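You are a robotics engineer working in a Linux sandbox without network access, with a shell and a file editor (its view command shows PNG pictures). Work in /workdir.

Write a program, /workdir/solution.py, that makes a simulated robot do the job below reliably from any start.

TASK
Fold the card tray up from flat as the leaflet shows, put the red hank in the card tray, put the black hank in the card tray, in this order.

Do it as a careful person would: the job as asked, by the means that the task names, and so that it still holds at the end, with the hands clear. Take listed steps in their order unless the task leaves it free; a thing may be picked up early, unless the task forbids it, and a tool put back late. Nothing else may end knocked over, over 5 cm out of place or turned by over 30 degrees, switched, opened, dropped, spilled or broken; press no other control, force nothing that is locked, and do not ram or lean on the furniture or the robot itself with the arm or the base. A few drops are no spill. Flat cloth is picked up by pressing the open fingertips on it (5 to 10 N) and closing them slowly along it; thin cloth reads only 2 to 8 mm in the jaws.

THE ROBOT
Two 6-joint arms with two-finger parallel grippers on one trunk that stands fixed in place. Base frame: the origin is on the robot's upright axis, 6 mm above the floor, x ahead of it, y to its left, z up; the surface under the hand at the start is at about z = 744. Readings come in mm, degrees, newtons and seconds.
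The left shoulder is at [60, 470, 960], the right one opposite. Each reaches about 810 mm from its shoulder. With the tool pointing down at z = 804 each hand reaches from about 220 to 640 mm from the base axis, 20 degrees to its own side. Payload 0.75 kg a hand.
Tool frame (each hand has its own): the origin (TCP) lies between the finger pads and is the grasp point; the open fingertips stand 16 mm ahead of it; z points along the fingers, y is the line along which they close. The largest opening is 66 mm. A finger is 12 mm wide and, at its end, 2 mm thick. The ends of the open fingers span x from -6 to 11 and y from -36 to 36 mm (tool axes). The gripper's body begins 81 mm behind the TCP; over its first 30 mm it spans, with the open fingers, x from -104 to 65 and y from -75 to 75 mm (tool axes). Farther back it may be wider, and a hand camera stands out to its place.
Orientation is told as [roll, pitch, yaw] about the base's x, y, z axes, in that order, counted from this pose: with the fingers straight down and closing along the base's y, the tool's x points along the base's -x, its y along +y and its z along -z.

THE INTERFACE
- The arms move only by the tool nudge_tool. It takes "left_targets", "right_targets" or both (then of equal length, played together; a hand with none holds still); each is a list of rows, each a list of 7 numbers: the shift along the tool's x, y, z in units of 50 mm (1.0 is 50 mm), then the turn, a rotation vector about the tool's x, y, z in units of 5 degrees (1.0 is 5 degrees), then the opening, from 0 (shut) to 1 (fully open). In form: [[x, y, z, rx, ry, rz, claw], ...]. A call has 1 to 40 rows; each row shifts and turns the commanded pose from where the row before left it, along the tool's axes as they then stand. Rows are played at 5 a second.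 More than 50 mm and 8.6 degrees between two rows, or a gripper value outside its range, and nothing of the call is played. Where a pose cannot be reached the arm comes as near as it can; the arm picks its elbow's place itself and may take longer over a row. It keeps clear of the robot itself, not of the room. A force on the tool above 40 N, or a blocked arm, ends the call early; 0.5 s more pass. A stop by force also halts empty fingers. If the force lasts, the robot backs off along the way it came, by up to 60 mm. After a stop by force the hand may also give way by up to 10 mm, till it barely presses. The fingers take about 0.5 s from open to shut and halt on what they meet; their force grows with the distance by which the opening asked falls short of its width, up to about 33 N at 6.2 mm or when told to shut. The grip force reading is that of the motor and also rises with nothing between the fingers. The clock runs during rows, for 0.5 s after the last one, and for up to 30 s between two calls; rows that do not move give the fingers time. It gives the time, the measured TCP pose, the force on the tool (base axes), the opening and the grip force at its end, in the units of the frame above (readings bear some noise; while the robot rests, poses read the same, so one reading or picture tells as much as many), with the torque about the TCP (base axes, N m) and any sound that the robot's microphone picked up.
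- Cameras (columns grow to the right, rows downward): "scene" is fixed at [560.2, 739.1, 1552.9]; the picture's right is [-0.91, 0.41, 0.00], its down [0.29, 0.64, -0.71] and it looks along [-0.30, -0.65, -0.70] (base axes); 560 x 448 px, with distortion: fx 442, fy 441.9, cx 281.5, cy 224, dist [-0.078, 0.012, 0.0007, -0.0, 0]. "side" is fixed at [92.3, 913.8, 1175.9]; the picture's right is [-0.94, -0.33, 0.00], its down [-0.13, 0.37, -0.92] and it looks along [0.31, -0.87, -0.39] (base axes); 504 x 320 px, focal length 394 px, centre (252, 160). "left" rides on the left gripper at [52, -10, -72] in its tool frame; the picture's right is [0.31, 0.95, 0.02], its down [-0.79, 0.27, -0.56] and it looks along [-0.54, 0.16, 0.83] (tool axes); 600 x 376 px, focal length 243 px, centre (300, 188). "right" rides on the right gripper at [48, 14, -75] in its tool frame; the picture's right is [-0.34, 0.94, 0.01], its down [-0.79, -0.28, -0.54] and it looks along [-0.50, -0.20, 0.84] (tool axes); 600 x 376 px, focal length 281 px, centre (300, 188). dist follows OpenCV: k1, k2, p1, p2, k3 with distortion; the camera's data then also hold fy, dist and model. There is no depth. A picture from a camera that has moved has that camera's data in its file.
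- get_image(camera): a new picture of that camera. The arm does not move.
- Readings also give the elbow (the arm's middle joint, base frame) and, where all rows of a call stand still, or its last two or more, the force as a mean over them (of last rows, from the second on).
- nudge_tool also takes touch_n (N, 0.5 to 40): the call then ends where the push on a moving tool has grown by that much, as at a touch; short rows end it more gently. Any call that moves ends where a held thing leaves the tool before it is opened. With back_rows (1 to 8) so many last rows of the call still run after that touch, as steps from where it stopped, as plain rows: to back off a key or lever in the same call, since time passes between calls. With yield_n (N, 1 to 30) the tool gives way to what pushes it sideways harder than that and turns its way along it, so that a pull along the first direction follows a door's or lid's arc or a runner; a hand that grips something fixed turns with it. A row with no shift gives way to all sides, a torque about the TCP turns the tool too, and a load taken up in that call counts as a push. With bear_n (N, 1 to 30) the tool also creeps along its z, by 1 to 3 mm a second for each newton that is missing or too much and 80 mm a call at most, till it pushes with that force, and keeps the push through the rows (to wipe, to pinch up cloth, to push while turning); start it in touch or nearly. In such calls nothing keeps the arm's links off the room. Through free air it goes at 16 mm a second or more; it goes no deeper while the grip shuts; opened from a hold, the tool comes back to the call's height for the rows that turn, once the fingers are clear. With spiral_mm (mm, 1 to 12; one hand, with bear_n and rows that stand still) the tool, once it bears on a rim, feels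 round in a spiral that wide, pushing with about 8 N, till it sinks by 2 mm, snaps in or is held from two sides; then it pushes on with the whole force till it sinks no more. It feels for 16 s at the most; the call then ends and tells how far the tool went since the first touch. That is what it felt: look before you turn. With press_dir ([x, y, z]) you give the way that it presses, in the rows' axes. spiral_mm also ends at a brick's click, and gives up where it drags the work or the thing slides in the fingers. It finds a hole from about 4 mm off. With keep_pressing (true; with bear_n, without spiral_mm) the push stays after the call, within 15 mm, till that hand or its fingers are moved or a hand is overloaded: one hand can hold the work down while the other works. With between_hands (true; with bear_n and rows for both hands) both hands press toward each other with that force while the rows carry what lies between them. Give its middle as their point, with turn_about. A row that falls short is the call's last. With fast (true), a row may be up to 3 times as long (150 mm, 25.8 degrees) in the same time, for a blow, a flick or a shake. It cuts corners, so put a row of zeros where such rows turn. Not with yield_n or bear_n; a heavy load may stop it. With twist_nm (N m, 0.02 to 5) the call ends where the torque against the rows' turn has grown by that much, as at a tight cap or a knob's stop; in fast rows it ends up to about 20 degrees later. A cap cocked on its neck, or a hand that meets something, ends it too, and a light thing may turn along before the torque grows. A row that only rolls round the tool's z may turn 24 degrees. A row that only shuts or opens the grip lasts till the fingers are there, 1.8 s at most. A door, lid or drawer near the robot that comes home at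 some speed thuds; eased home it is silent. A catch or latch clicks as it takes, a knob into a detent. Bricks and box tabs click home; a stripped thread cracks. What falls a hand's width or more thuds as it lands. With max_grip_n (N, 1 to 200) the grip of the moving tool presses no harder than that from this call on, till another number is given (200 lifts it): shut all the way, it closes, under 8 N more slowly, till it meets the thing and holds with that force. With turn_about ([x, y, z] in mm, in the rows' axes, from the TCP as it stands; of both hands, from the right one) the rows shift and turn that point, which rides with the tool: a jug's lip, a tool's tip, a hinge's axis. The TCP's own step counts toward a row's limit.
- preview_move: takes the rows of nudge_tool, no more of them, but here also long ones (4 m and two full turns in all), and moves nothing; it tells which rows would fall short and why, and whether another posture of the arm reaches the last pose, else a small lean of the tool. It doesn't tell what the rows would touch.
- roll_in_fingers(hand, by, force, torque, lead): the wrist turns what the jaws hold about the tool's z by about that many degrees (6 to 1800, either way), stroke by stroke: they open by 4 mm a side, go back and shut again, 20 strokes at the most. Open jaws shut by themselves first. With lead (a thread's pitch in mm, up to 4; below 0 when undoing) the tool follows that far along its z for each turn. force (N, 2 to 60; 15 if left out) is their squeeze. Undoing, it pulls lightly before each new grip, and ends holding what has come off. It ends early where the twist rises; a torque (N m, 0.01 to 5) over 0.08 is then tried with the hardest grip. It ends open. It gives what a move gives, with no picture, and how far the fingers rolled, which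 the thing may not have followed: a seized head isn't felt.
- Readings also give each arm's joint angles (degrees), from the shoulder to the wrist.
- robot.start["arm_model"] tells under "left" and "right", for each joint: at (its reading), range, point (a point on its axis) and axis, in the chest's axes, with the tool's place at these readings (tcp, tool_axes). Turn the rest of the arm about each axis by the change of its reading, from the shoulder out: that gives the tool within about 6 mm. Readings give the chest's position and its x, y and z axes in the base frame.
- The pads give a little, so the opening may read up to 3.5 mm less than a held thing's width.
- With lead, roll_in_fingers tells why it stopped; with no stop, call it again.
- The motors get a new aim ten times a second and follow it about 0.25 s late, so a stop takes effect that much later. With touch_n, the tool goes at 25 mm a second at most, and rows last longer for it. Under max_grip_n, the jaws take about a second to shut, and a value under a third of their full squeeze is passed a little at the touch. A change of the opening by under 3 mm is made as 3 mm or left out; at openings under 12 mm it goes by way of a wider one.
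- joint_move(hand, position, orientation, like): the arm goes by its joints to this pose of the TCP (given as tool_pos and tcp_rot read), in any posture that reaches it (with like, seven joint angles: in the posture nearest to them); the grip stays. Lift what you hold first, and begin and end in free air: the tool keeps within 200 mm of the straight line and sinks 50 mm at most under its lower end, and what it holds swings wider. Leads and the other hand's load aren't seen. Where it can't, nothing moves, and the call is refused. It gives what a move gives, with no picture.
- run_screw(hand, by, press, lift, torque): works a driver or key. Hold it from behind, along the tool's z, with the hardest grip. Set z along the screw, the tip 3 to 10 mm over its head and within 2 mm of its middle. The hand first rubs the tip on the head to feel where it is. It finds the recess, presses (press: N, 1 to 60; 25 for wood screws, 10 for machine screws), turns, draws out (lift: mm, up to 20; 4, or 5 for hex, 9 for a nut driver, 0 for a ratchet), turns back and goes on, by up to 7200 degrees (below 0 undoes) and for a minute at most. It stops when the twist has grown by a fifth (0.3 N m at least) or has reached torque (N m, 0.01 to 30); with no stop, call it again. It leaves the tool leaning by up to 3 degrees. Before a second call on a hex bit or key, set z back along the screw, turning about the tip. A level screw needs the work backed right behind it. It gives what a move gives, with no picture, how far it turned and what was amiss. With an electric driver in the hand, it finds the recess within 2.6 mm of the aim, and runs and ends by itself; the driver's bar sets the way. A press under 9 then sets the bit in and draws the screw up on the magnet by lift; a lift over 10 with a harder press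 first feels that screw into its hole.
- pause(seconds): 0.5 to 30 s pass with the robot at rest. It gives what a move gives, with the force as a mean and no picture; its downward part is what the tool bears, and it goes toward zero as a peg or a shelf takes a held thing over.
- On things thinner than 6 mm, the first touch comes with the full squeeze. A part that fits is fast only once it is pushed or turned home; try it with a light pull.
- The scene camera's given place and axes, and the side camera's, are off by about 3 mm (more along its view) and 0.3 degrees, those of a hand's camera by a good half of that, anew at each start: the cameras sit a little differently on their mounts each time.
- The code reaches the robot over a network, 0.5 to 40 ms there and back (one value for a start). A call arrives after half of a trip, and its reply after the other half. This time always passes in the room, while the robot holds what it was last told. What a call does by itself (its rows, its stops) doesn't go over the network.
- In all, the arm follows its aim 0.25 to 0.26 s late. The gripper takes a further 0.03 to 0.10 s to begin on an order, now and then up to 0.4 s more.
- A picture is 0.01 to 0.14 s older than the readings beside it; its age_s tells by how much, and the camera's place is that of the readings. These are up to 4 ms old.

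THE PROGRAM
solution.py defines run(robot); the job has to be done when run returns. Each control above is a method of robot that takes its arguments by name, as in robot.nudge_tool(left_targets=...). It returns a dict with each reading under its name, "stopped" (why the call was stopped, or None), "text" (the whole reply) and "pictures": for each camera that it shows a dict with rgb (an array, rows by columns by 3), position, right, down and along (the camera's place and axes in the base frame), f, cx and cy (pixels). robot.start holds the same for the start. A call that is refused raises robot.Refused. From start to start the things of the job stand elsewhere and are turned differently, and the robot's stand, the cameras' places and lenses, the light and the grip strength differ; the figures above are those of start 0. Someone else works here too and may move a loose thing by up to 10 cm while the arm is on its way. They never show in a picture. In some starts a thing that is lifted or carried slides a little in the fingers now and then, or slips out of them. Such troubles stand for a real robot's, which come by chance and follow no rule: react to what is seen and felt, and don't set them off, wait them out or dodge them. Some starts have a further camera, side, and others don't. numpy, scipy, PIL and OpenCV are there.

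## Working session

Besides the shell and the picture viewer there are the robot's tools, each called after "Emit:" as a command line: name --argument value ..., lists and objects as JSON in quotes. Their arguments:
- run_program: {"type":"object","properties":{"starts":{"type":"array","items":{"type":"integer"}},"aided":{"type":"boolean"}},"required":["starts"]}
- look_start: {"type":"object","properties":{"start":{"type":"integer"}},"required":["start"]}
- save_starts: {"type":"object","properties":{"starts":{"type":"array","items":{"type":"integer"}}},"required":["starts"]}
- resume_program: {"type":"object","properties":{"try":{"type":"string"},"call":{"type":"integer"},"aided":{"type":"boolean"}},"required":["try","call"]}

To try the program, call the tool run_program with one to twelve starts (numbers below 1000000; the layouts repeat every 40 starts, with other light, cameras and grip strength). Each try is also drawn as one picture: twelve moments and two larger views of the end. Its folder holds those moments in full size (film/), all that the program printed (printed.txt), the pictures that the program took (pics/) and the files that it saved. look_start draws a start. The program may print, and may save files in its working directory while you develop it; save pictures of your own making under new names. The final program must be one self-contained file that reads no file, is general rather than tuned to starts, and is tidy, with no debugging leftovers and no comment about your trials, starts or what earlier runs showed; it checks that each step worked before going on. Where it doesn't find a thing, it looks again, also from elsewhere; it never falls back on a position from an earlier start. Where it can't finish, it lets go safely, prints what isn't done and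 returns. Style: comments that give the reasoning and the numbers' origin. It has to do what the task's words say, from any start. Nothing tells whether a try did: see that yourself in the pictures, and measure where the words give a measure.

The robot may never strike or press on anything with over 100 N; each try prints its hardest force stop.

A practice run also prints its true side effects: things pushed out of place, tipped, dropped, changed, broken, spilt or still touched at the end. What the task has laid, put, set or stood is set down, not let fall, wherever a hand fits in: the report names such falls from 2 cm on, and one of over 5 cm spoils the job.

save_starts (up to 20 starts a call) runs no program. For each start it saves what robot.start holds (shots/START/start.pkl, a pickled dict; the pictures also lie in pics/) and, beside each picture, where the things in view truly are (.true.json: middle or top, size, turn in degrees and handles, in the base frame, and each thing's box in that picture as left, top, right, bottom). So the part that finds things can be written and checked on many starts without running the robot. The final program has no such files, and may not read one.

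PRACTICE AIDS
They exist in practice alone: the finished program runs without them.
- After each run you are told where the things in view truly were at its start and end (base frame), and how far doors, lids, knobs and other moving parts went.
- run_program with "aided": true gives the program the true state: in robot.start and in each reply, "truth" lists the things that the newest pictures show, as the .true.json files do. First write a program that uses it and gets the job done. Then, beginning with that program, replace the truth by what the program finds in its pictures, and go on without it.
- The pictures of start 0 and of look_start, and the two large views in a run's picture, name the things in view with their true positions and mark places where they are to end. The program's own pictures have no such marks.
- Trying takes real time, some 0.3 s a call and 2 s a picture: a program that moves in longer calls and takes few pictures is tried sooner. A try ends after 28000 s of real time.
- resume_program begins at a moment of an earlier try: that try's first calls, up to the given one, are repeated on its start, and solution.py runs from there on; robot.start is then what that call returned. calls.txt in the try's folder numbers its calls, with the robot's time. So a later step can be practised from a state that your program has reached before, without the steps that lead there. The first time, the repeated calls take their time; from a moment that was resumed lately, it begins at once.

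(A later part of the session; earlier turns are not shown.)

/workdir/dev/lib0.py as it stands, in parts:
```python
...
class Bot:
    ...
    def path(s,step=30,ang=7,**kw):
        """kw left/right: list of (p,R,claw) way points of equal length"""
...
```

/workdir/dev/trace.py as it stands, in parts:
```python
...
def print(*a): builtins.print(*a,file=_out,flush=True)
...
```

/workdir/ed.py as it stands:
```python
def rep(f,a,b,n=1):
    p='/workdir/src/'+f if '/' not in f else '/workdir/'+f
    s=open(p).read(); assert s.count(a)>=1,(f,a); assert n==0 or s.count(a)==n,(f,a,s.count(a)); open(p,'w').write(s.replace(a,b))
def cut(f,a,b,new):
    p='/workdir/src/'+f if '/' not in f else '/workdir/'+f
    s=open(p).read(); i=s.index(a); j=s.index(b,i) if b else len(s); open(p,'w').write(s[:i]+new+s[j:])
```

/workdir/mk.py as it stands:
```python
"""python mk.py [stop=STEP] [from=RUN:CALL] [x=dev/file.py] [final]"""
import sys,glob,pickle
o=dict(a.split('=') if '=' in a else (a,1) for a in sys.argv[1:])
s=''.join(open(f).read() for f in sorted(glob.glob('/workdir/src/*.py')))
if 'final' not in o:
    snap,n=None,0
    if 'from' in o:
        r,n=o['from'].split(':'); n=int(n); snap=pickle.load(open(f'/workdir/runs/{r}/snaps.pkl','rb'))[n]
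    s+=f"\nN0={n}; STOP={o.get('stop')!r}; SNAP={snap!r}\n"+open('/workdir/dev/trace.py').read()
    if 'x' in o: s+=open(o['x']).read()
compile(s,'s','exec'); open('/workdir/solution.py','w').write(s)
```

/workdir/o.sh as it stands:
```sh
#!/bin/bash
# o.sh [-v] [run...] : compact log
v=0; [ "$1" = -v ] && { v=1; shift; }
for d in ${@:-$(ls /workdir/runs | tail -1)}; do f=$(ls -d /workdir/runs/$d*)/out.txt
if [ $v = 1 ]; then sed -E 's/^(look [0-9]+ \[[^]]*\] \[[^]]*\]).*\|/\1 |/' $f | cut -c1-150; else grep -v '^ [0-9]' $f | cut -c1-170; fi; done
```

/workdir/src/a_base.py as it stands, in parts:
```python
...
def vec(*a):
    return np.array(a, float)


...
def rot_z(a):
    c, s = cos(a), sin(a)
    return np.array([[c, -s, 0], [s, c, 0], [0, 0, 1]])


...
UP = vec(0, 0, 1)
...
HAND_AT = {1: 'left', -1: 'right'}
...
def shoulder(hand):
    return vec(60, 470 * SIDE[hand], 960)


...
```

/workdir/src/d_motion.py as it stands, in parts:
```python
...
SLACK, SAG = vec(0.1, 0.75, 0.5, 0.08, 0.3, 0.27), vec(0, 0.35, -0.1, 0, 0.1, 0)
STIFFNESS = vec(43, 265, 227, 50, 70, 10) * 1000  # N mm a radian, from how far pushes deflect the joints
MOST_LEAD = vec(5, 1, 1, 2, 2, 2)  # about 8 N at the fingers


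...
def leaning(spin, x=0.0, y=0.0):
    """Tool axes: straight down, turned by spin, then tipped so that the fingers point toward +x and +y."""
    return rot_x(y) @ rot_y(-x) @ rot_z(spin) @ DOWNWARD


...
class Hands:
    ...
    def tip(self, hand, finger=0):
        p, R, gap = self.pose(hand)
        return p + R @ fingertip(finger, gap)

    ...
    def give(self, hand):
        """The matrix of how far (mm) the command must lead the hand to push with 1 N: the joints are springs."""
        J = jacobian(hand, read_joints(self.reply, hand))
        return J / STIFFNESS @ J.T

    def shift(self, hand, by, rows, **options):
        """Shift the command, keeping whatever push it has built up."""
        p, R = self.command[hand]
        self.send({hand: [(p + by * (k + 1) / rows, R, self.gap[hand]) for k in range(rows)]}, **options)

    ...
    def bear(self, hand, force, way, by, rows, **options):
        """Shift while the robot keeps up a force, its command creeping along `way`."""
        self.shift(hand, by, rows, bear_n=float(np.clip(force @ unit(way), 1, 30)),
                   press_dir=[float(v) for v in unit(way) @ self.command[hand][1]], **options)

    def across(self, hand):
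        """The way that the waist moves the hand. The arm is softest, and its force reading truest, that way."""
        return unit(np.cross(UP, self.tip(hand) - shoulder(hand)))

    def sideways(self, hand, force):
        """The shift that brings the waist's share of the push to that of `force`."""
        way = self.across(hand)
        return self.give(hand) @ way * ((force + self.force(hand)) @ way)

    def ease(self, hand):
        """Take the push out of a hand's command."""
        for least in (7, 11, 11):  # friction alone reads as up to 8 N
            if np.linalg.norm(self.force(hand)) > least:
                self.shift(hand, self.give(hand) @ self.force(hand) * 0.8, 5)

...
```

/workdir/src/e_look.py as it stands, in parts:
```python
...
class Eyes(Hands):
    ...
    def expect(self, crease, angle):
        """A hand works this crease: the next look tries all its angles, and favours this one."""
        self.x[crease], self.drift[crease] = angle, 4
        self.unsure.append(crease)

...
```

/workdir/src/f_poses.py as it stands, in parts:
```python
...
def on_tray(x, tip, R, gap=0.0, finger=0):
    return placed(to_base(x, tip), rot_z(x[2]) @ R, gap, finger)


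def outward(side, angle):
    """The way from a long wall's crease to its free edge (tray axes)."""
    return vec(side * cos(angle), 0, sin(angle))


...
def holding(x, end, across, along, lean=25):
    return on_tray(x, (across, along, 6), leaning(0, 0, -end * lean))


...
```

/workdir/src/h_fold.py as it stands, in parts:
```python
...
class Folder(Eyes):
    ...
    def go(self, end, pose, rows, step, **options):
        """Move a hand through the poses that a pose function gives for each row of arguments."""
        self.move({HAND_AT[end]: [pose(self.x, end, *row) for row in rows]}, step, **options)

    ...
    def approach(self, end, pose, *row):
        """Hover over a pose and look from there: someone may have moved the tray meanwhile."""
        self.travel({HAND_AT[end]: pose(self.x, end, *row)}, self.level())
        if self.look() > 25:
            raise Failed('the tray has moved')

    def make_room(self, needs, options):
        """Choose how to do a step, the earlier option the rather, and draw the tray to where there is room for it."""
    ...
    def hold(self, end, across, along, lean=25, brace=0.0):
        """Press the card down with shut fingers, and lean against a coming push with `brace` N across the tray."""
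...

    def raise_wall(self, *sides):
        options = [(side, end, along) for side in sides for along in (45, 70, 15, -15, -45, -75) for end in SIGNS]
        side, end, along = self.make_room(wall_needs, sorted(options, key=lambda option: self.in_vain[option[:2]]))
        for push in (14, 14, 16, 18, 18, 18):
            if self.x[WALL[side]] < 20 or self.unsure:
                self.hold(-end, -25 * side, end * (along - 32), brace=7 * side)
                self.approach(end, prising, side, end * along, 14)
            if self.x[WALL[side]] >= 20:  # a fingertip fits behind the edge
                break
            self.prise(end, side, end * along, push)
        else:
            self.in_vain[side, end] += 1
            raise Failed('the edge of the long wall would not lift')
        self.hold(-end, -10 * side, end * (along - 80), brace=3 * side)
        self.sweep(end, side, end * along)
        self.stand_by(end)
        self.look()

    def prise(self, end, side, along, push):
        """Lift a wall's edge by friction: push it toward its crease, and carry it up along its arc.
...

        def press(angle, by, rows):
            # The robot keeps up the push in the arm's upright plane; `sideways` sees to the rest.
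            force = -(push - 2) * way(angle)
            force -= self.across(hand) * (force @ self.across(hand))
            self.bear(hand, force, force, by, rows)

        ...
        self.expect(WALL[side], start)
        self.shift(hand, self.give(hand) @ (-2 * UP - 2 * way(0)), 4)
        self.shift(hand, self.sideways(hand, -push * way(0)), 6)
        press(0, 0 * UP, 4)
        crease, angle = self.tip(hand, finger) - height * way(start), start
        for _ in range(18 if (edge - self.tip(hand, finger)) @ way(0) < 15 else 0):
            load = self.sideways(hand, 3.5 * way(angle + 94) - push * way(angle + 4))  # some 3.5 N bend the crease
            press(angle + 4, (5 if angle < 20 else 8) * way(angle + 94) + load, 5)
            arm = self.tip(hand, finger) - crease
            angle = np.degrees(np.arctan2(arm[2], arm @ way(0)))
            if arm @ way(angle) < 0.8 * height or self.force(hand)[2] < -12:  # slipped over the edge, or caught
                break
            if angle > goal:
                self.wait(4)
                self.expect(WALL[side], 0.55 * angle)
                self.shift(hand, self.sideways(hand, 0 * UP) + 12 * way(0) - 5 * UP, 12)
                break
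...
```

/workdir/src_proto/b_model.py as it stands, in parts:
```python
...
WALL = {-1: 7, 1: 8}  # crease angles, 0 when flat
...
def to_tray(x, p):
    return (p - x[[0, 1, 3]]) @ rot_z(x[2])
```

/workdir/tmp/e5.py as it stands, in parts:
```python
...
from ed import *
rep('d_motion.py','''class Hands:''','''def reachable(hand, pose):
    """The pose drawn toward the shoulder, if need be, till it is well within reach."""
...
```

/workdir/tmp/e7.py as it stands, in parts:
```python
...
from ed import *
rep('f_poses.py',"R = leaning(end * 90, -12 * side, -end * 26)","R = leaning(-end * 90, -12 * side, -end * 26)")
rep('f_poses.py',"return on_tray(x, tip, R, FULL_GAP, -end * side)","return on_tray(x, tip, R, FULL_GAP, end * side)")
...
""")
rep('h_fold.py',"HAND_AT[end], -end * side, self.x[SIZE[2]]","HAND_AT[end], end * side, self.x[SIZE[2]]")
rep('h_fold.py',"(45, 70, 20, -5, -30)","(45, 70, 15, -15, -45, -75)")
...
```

```bash
cd /workdir && sed -i 's#ls -d /workdir/runs/$d\*)#ls -d /workdir/runs/$d* | head -1)#' o.sh && cat > dev/x16.py <<'EOF'
def experiment(w):
    side,end,along=1,1,45; h='left'
    w.hold(-end,-25*side,end*(along-32),brace=7*side); w.approach(end,prising,side,along,14)
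    way=rot_z(w.x[2])@outward(side,0)
    for mode in ('shift','bear'):
        try:
            w.go(end,prising,[(side,along,14,8)],12); w.go(end,prising,[(side,along,6,0),(side,along,0,-1)],4)
            w.shift(h,w.give(h)@(-2*UP-2*way),4)
            a=w.across(h); a=a*np.sign(-way@a)
            for k in range(9):
                if mode=='shift': w.shift(h,15*a,4)
                else: w.bear(h,-1*UP,-UP,15*a,4)
        except Failed as e: print('failed',mode,k)
        w.ease(h)
EOF
python mk.py from=053_start1:31 x=dev/x16.py
```

```text
(no output)
```

Emit:
resume_program --try "053_start1" --call 31 --aided true

```text
start 1: the program ran to its end; ended at 59 s after 8 calls; force stops 0; side effects: lead tray is still touched; picture: runs/054_start1/film.png
truly, at the start (base frame, mm): card tray middle [444.0, -141.0, 756.0], turned -65.0 degrees; red hank middle [561.0, 336.0, 766.0], turned 7.0 degrees; card tray inside top [447.0, -140.0, 757.0], turned -65.0 degrees; black hank middle [392.0, -393.0, 766.0], turned 134.0 degrees; card tray left inner wall middle [364.0, 32.0, 756.0], turned to 0.0 degrees (shut 90.0, open 0.0); card tray left wall top middle [377.0, 6.0, 756.0], turned to 0.0 degrees (shut 90.0, open 0.0); card tray front wall middle [357.0, -181.0, 756.0], turned to 0.0 degrees (shut 90.0, open 0.0); card tray left outer wall middle [389.0, -21.0, 756.0], turned to 0.0 degrees (shut 90.0, open 0.0); card tray right front ear middle [414.0, -302.0, 756.0], turned to 0.0 degrees (shut 90.0, open 0.0); card tray left back ear middle [474.0, 19.0, 756.0], turned to 0.0 degrees (shut 90.0, open 0.0); card tray left front ear middle [303.0, -59.0, 756.0], turned to 0.0 degrees (shut 90.0, open 0.0); card tray right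 outer wall middle [499.0, -262.0, 756.0], turned to 0.0 degrees (shut 90.0, open 0.0); card tray right wall top middle [511.0, -289.0, 756.0], turned to 0.0 degrees (shut 90.0, open 0.0); card tray right inner wall middle [523.0, -315.0, 756.0], turned to 0.0 degrees (shut 90.0, open 0.0); card tray back wall middle [531.0, -102.0, 756.0], turned to 0.0 degrees (shut 90.0, open 0.0); card tray right back ear middle [585.0, -223.0, 756.0], turned to 0.0 degrees (shut 90.0, open 0.0)
truly, at the end (base frame, mm): card tray middle [444.0, -141.0, 756.0], turned -65.0 degrees; red hank middle [561.0, 336.0, 766.0], turned 7.0 degrees; card tray inside top [447.0, -140.0, 757.0], turned -65.0 degrees; black hank middle [392.0, -393.0, 766.0], turned 134.0 degrees; card tray front wall middle [357.0, -181.0, 756.0], turned to 0.0 degrees (shut 90.0, open 0.0); card tray back wall middle [531.0, -102.0, 756.0], turned to -0.0 degrees (shut 90.0, open 0.0); card tray left outer wall middle [389.0, -21.0, 756.0], turned to 0.0 degrees (shut 90.0, open 0.0); card tray right outer wall middle [499.0, -262.0, 756.0], turned to 0.0 degrees (shut 90.0, open 0.0); card tray left front ear middle [303.0, -59.0, 756.0], turned to 0.0 degrees (shut 90.0, open 0.0); card tray right front ear middle [414.0, -302.0, 756.0], turned to 0.0 degrees (shut 90.0, open 0.0); card tray left wall top middle [377.0, 6.0, 756.0], turned to -0.0 degrees (shut 90.0, open 0.0); card tray right wall top middle [511.0, -289.0, 756.0], turned to -0.0 degrees (shut 90.0, open 0.0); card tray left back ear middle [474.0, 19.0, 756.0], turned to 0.0 degrees (shut 90.0, open 0.0); card tray right back ear middle [585.0, -223.0, 756.0], turned to 0.0 degrees (shut 90.0, open 0.0); card tray left inner wall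 middle [364.0, 32.0, 756.0], turned to -0.0 degrees (shut 90.0, open 0.0); card tray right inner wall middle [523.0, -315.0, 756.0], turned to -0.0 degrees (shut 90.0, open 0.0)
truly, parts that move: card tray left inner wall turns from 90 (shut) to 0 (open) degrees: 0 at the start, 0 to 0 on the way, -0 at the end; card tray left wall top turns from 90 (shut) to 0 (open) degrees: 0 at the start, 0 to 0 on the way, -0 at the end; card tray front wall turns from 90 (shut) to 0 (open) degrees: 0 at the start, 0 to 0 on the way, 0 at the end; card tray left outer wall turns from 90 (shut) to 0 (open) degrees: 0 at the start, 0 to 0 on the way, 0 at the end; card tray right front ear turns from 90 (shut) to 0 (open) degrees: 0 at the start, 0 to 0 on the way, 0 at the end; card tray left back ear turns from 90 (shut) to 0 (open) degrees: 0 at the start, 0 to 0 on the way, 0 at the end; card tray left front ear turns from 90 (shut) to 0 (open) degrees: 0 at the start, 0 to 0 on the way, 0 at the end; card tray right outer wall turns from 90 (shut) to 0 (open) degrees: 0 at the start, 0 to 0 on the way, 0 at the end
```

```bash
cd /workdir && bash o.sh -v | cut -c1-80 | sed 's/ g6[56].[0-9]//' | grep -v -E 'prisi.*14 8|look' | tail -n +4
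```

```text
Traceback (most recent call last):
  File "solution.py", line 1489, in run
    experiment(w) if 'experiment' in globals() else w.work()
    ~~~~~~~~~~^^^
  File "solution.py", line 1496, in experiment
    w.hold(-end,-25*side,end*(along-32),brace=7*side); w.approach(end,prising,si
                                                       ~~~~~~~~~~^^^^^^^^^^^^^^^
  File "solution.py", line 1054, in approach
    self.travel({HAND_AT[end]: pose(self.x, end, *row)}, self.level())
    ~~~~~~~~~~~^^^^^^^^^^^^^^^^^^^^^^^^^^^^^^^^^^^^^^^^^^^^^^^^^^^^^^^
  File "solution.py", line 647, in travel
    q0, q1 = joints_for(hand, start), joints_for(hand, lifted(goal, level))
                                      ~~~~~~~~~~^^^^^^^^^^^^^^^^^^^^^^^^^^^
  File "solution.py", line 483, in joints_for
    raise Failed(f'a place is out of the {hand} arm\'s reach')
<run_path>.Failed: a place is out of the left arm's reach
```

```bash
cd /workdir && grep -m1 ^room runs/053_start1/out.txt; sed -i 's/side,end,along=1,1,45/side,end,along=-1,1,70/' dev/x16.py; python mk.py from=053_start1:31 x=dev/x16.py
```

```text
room wall_needs (-1, 1, 70) [22]
```

Emit:
resume_program --try "053_start1" --call 31 --aided true

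```text
start 1: the program ran to its end; ended at 92 s after 33 calls; force stops 0; side effects: lead tray is still touched; picture: runs/055_start1/film.png
truly, at the start (base frame, mm): card tray middle [444.0, -141.0, 756.0], turned -65.0 degrees; red hank middle [561.0, 336.0, 766.0], turned 7.0 degrees; card tray inside top [447.0, -140.0, 757.0], turned -65.0 degrees; black hank middle [392.0, -393.0, 766.0], turned 134.0 degrees; card tray left inner wall middle [364.0, 32.0, 756.0], turned to 0.0 degrees (shut 90.0, open 0.0); card tray left wall top middle [377.0, 6.0, 756.0], turned to 0.0 degrees (shut 90.0, open 0.0); card tray front wall middle [357.0, -181.0, 756.0], turned to 0.0 degrees (shut 90.0, open 0.0); card tray left outer wall middle [389.0, -21.0, 756.0], turned to 0.0 degrees (shut 90.0, open 0.0); card tray right front ear middle [414.0, -302.0, 756.0], turned to 0.0 degrees (shut 90.0, open 0.0); card tray left back ear middle [474.0, 19.0, 756.0], turned to 0.0 degrees (shut 90.0, open 0.0); card tray left front ear middle [303.0, -59.0, 756.0], turned to 0.0 degrees (shut 90.0, open 0.0); card tray right outer wall middle [499.0, -262.0, 756.0], turned to 0.0 degrees (shut 90.0, open 0.0); card tray right wall top middle [511.0, -289.0, 756.0], turned to 0.0 degrees (shut 90.0, open 0.0); card tray right inner wall middle [523.0, -315.0, 756.0], turned to 0.0 degrees (shut 90.0, open 0.0); card tray back wall middle [531.0, -102.0, 756.0], turned to 0.0 degrees (shut 90.0, open 0.0); card tray right back ear middle [585.0, -223.0, 756.0], turned to 0.0 degrees (shut 90.0, open 0.0)
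truly, at the end (base frame, mm): card tray middle [516.0, -127.0, 756.0], turned -82.0 degrees; red hank middle [561.0, 336.0, 766.0], turned 7.0 degrees; card tray inside top [520.0, -127.0, 757.0], turned -82.0 degrees; black hank middle [392.0, -393.0, 766.0], turned 134.0 degrees; card tray front wall middle [422.0, -140.0, 756.0], turned to 0.0 degrees (shut 90.0, open 0.0); card tray left outer wall middle [498.0, 4.0, 756.0], turned to 0.0 degrees (shut 90.0, open 0.0); card tray left front ear middle [405.0, -8.0, 756.0], turned to 0.0 degrees (shut 90.0, open 0.0); card tray left wall top middle [494.0, 33.0, 756.0], turned to -0.0 degrees (shut 90.0, open 0.0); card tray left inner wall middle [491.0, 62.0, 756.0], turned to 0.0 degrees (shut 90.0, open 0.0); card tray left back ear middle [592.0, 17.0, 756.0], turned to -0.0 degrees (shut 90.0, open 0.0); card tray back wall middle [611.0, -115.0, 756.0], turned to 0.1 degrees (shut 90.0, open 0.0); card tray right front ear middle [441.0, -272.0, 756.0], turned to 0.0 degrees (shut 90.0, open 0.0); card tray right outer wall middle [534.0, -259.0, 756.0], turned to 0.0 degrees (shut 90.0, open 0.0); card tray right wall top middle [538.0, -288.0, 756.0], turned to 0.0 degrees (shut 90.0, open 0.0); card tray right back ear middle [627.0, -247.0, 756.0], turned to 0.0 degrees (shut 90.0, open 0.0); card tray right inner wall middle [542.0, -317.0, 756.0], turned to 0.0 degrees (shut 90.0, open 0.0)
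truly, parts that move: card tray left inner wall turns from 90 (shut) to 0 (open) degrees: 0 at the start, 0 to 0 on the way, 0 at the end; card tray left wall top turns from 90 (shut) to 0 (open) degrees: 0 at the start, 0 to 0 on the way, -0 at the end; card tray front wall turns from 90 (shut) to 0 (open) degrees: 0 at the start, 0 to 0 on the way, 0 at the end; card tray left outer wall turns from 90 (shut) to 0 (open) degrees: 0 at the start, 0 to 0 on the way, 0 at the end; card tray right front ear turns from 90 (shut) to 0 (open) degrees: 0 at the start, 0 to 0 on the way, 0 at the end; card tray left back ear turns from 90 (shut) to 0 (open) degrees: 0 at the start, 0 to 0 on the way, -0 at the end; card tray left front ear turns from 90 (shut) to 0 (open) degrees: 0 at the start, 0 to 0 on the way, 0 at the end; card tray right outer wall turns from 90 (shut) to 0 (open) degrees: 0 at the start, 0 to 0 on the way, 0 at the end
```

```bash
cd /workdir && bash o.sh -v | cut -c1-80 | sed 's/ g6[56].[0-9]//' | grep -v -E 'prisi.*14 8|look' | tail -n +4
```

```text
 46 l prisi[-1 70 0 -1] e[0 -2 1] [-89 71 8] f[-1 1 9] 
 47 l shift [-88 71 8] f[-3 -2 10] 
 48 l shift [-88 70 8] f[-6 2 10] 
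 49 l shift [-88 69 8] f[-9 3 10] 
 50 l shift [-88 69 8] f[-10 5 6] 
 51 l shift [-87 68 8] f[-12 6 6] 
   >> 52 ['stopped in row 4 (left hand): the arm was blocked (hand on something 
 52 l shift [-88 67 8] f[-0 -2 -0] 
failed shift 4
 54 l prisi[-1 70 0 -1] e[1 -1 3] [-88 72 10] f[0 -0 1] 
 55 l shift [-86 70 8] f[-3 -5 7] |445,-141 y24
 56 l bear [-56 72 8] f[-0 -5 5] |467,-132 y18
 57 l bear [-42 73 8] f[-1 -2 5] |479,-129 y16
 58 l bear [-28 75 8] f[-0 -3 4] |491,-127 y14
 59 l bear [-17 76 8] f[-1 2 4] |499,-127 y12
 60 l bear [-4 76 11] f[-2 3 2] |508,-127 y10
 61 l bear [15 75 12] f[-3 5 2] |512,-127 y9
 62 l bear [30 75 12] f[-2 5 2] |513,-127 y8
 63 l bear [44 74 11] f[-2 6 3] |515,-127 y8
 64 l bear [58 74 11] f[-2 6 2] |516,-127 y8
END call 64 t=92 real=65 |516,-127 y8
```

```bash
cd /workdir
cat > tmp/e8.py <<'EOF'
import sys; sys.path.insert(0,'/workdir')
from ed import *
rep('d_motion.py',"vec(43, 265,","vec(68, 265,")
rep('d_motion.py',"MOST_LEAD = vec(5, 1, 1, 2, 2, 2)  # about 8 N at the fingers\n","MOST_LEAD = vec(4, 1, 1, 2, 2, 2)  # about 8 N at the fingers\nMOST_TWIST = 7400  # N mm at the waist; from about 8300 on the robot takes the arm for blocked\n")
rep('f_poses.py',"""    return on_tray(x, (across, along, 6), leaning(0, 0, -end * lean))
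""","""    \"\"\"The shut fingers on the card. If the tray's end points far from the shoulder, the hand leans that way less.\"\"\"
    swing = np.interp(-end * x[2], (15, 35), (0, 40))
    return on_tray(x, (across, along, 6), rot_z(end * swing) @ leaning(0, 0, -end * lean))
""")
rep('h_fold.py',"""        side, end, along = self.make_room(wall_needs, sorted(options, key=lambda option: self.in_vain[option[:2]]))
""","""        options.sort(key=lambda option: (self.in_vain[option[:2]], self.most_push(*option[1:]) < 16))
        side, end, along = self.make_room(wall_needs, options)
""")
rep('h_fold.py',"self.prise(end, side, end * along, push)","self.prise(end, side, end * along, min(push, self.most_push(end, along)))")
rep('h_fold.py',"""    def raise_wall(""",'''    def most_push(self, end, along):
        """The hardest push (N) across the tray that a hand can give, `along` mm from the middle toward it."""
        return MOST_TWIST / max(1, abs(end * to_tray(self.x, shoulder(HAND_AT[end]))[1] - along))

    def raise_wall(''')
cut('h_fold.py',"        def press(angle, by, rows):","            arm = self.tip",'''        def press(angle, by):
            # The waist's share of the push is set by its lead; the robot keeps up the share along the arm.
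            force = 3.5 * way(angle + 90) - push * way(angle)  # some 3.5 N bend the crease
            by, radial = by + self.sideways(hand, force), np.cross(self.across(hand), UP)
            if abs(force @ radial) > 0.3 * push:
                self.bear(hand, 0.85 * force, radial * (force @ radial), by, 5)
            else:
                self.shift(hand, by, 5)

        self.go(end, prising, [(side, along, 14, 8)], 12)
        self.go(end, prising, [(side, along, 7, 3)], 4)
        self.go(end, prising, [(side, along, 2, 1), (side, along, 0, -1)], 3)
        edge = self.tip(hand, finger)
        self.expect(WALL[side], start)
        self.shift(hand, self.give(hand) @ (-2 * UP - 3 * way(0)), 4)
        self.shift(hand, self.sideways(hand, -0.7 * push * way(0)), 6)
        press(0, 0 * UP)
        crease, angle = self.tip(hand, finger) - height * way(start), start
        for _ in range(18 if (edge - self.tip(hand, finger)) @ way(0) < 18 else 0):
            press(angle + 3, (5 if angle < 20 else 8) * way(angle + 93))
''')
EOF
python tmp/e8.py; f() { cut -c1-105 | sed 's/ g6[56].[0-9]//; s/ g[45][90].[0-9]//'; }; bash o.sh -v 053_start37 | awk '/While/{exit} {print}' | grep -A30 -B5 '== sweep' | f; grep -m1 ^room runs/053_start37/out.txt
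```

```text
 89 r shift [26 -31 4] f[-5 -6 2] g0.0 |498,-18 y-9
look 94 [0.99] [504 -16 -9] |498,-18 y-9
 95 r holdi[10 -65 25] e[0 -1 2] [10 -66 8] f[1 0 1] g0.0 
 96 r bear [9 -68 3] f[-1 -1 20] g0.0 
 97 r bear [9 -68 3] f[1 -6 22] g0.0 
== sweep[1 -1 15] call 97 t=138 real=153
look 102 [0.97] [505 -16 -9] |498,-18 y-9
 103 l sweep[-1 15 32 10] e[0 0 0] [-95 16 14] f[1 -1 2] 
 104 l sweep[-1 15 44] e[-3 -2 -2] [-85 14 19] f[-2 1 -3] g58.1 F42
 105 l sweep[-1 15 58] e[-5 -3 -3] [-80 12 27] f[-3 0 -4] g51.7 F54
 106 l sweep[-1 15 75] e[-6 -3 -1] [-67 13 37] f[-8 3 -2] g51.9 F70 |499,-18 y-9
 107 l sweep[-1 15 92] e[-2 -2 -1] [-52 14 43] f[-9 3 -2] F89 |499,-17 y-10
 108 l sweep[-1 15 109] e[-4 -2 -0] [-42 14 42] f[-11 4 0] F103 |500,-17 y-10
 109 l sweep[-1 15 120] e[3 -1 1] [-28 14 41] f[-11 4 1] F122
 110 l sweep[-1 15 135] e[1 -1 3] [-21 14 37] f[-12 2 2] F134
 111 l sweep[-1 15 141] e[-1 -1 5] [-20 14 36] f[-9 3 5] F135 lf-1 rf-1
 112 l sweep[-1 15 142] e[1 -2 4] [-18 14 34] f[-10 2 8] F139 lf-8 rf-8
 114 l sweep[-1 15 80 8] e[11 20 -13] [-55 36 27] f[6 -4 -3] F83 lf-1 rf-1
look 119 [0.97] [506 -16 -10] |500,-17 y-10
== raise_wall[1] call 119 t=171 real=196
== draw[-1 -1 450 -30 -6] call 119 t=171 real=197
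 121 r shift [19 -77 4] f[-4 -4 1] g0.0 
look 126 [0.9] [505 -16 -10] |500,-17 y-10
 127 r pinch[-1 0] e[2 -1 -1] [-64 -36 28] f[1 1 1] g0.0 
room wall_needs (-1, 1, 15) [23]
```

```bash
cd /workdir && grep -E '^look (119|126|13.|14.) ' runs/053_start37/out.txt | head -4 | cut -c1-120; grep -A1 '== survey' runs/053_start37/out.txt | tail -1 | cut -c1-330; grep -A3 ' 127 r' runs/053_start37/out.txt | cut -c1-90;  grep -E '^ 12[89]|^ 13[0-3]' runs/053_start37/out.txt | cut -c1-90; for r in 051_start1 051_start2 051_start3 053_start7 053_start13 053_start16 053_start24 053_start37; do echo $r $(grep -hE 'pinch\[-?1 0\]' runs/$r/out.txt | sed -E 's/^ [0-9]+ (.).* g([0-9.]+).*/\1\2/' | sort | uniq -c | tr -s ' \n' ' ') "| walls" $(grep -B1 -m1 '== turn_ear' runs/$r/out.txt | head -1 | grep -oE 'TRUE F[0-9]+ B[0-9]+'); done; grep -E '^look' runs/053_start24/out.txt | awk '$2>155 && $2<365' | cut -c1-100
```

```text
look 119 [0.97] [506 -16 -10] F108 lf-5 rf-6  TRUE F83 lf-1 rf-1 |500,-17 y-10
look 126 [0.9] [505 -16 -10] F108 lf-5 rf-7  TRUE F83 lf-1 rf-1 |500,-17 y-10
look 136 [0.99] [506 -16 -10] F107 lf-6 rf-7  TRUE F83 lf-1 rf-1 |500,-17 y-10
look 142 [0.9] [505 -16 -10] F106 lf-5 rf-7  TRUE F83 lf-1 rf-1 |500,-17 y-10
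spot 31 red ('[403 352]', 177) ('[398 352 764]', 179.0, 0)
 127 r pinch[-1 0] e[2 -1 -1] [-64 -36 28] f[1 1 1] g0.0 
While trying to raise 1 long wall(s): the long wall is not between the fingers
== let_go() call 127 t=184 real=207
look 136 [0.99] [506 -16 -10] F107 lf-6 rf-7  TRUE F83 lf-1 rf-1 |500,-17 y-10
051_start1 2 r1.8 | walls
051_start2 1 l1.9 3 r1.9 | walls TRUE F80 B86
051_start3 1 l1.9 15 r1.9 | walls TRUE F84 B80
053_start7 3 l1.8 3 r1.8 | walls TRUE F84 B83
053_start13 1 l1.8 1 r1.8 | walls TRUE F85 B83
053_start16 3 l1.8 3 r1.8 | walls TRUE F86 B84
053_start24 1 l2.0 9 r2.0 | walls TRUE F81 B86
053_start37 5 r0.0 | walls
look 163 [0.96] [407 -32 44] F87 lf-5 rf-6  TRUE F84 lf-5 rf-5 |406,-27 y44
look 170 [0.99] [407 -32 44] F84 lf-6 rf-6  TRUE F84 lf-5 rf-5 |406,-27 y44
look 178 [0.98] [380 -6 13] F83 lf-6 rf-6  TRUE F81 lf-5 rf-5 rb1 Ro1 |379,-1 y13
look 183 [0.98] [380 -6 13] F83 lf-6 rf-7  TRUE F81 lf-5 rf-5 rb1 Ro1 |379,-1 y13
look 191 [0.94] [380 -5 13] F83 lf-6 rf-6  TRUE F81 lf-5 rf-5 rb1 Ro1 |379,-1 y13
look 209 [0.93] [381 -5 13] F82 B8 lf-7 rf-7  TRUE F81 B12 lf-5 rf-5 rb1 Ro1 |379,-1 y13
look 230 [0.7, 0.7] [380 -6 13] F82 B-11 lf-6 rf-5  TRUE F81 B38 lf-5 rf-5 rb1 Ro1 |379,-1 y13
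look 241 [0.67, 0.67] [380 -7 13] F81 B-9 lf-6 rf-4  TRUE F81 B41 lf-5 rf-5 rb1 |379,-2 y14
look 252 [0.71, 0.71] [380 -7 13] F81 B-11 lf-6 rf-4  TRUE F81 B42 lf-5 rf-5 rb1 |380,-2 y14
look 263 [0.72, 0.72] [381 -8 14] F81 B-13 lf-5 rf-4  TRUE F81 B43 lf-5 rf-5 rb1 |380,-2 y14
look 280 [0.98] [381 -9 15] F80 B46 lf-6 rf-5  TRUE F81 B47 lf-5 rf-5 rb1 |380,-4 y15
look 285 [0.99] [381 -8 15] F80 B47 lf-5 rf-5  TRUE F81 B47 lf-5 rf-5 rb1 |380,-4 y15
look 293 [0.97] [381 -8 15] F82 B46 lf-6 rf-5  TRUE F81 B47 lf-5 rf-5 rb1 |380,-4 y15
look 309 [0.77] [381 -9 15] F82 B-11 lf-6 lb-6 rf-5 rb-6  TRUE F81 B86 lf-5 lb-10 rf-5 rb-10 |380,-4
look 315 [0.82] [381 -9 15] F81 B-12 lf-6 lb-5 rf-5 rb-7  TRUE F81 B86 lf-5 lb-10 rf-5 rb-10 |380,-4
look 323 [0.72, 0.72] [381 -9 15] F82 B-14 lf-6 lb-4 rf-5 rb-7  TRUE F81 B86 lf-5 lb-10 rf-5 rb-10 |
look 334 [0.96] [382 -10 15] F82 B84 lf-6 lb-10 rf-5 rb-10  TRUE F81 B86 lf-5 lb-10 rf-5 rb-10 |381,
look 341 [0.97] [382 -10 15] F82 B85 lf-6 lb-10 rf-5 rb-12  TRUE F81 B86 lf-5 lb-10 rf-5 rb-10 |381,
look 349 [0.98] [382 -10 15] F82 B84 lf-6 lb-10 rf-5 rb-11  TRUE F81 B86 lf-5 lb-10 rf-5 rb-10 |381,
look 363 [0.98] [382 -10 15] F82 B85 lf-6 lb-10 rf-5 rb-12  TRUE F81 B86 lf-5 lb-10 rf-5 rb-10 |381,
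```

```bash
cd /workdir && ls && wc -l src/*.py
```

```text
dev
ed.py
mk.py
mk.sh
o.sh
pics
runs
s.sh
shots
solution.py
src
src_proto
start0
tmp
view.py
  114 src/a_base.py
   76 src/b_model.py
  257 src/c_vision.py
  206 src/d_motion.py
  137 src/e_look.py
  136 src/f_poses.py
  105 src/g_plan.py
  269 src/h_fold.py
  132 src/i_pack.py
 1432 total
```

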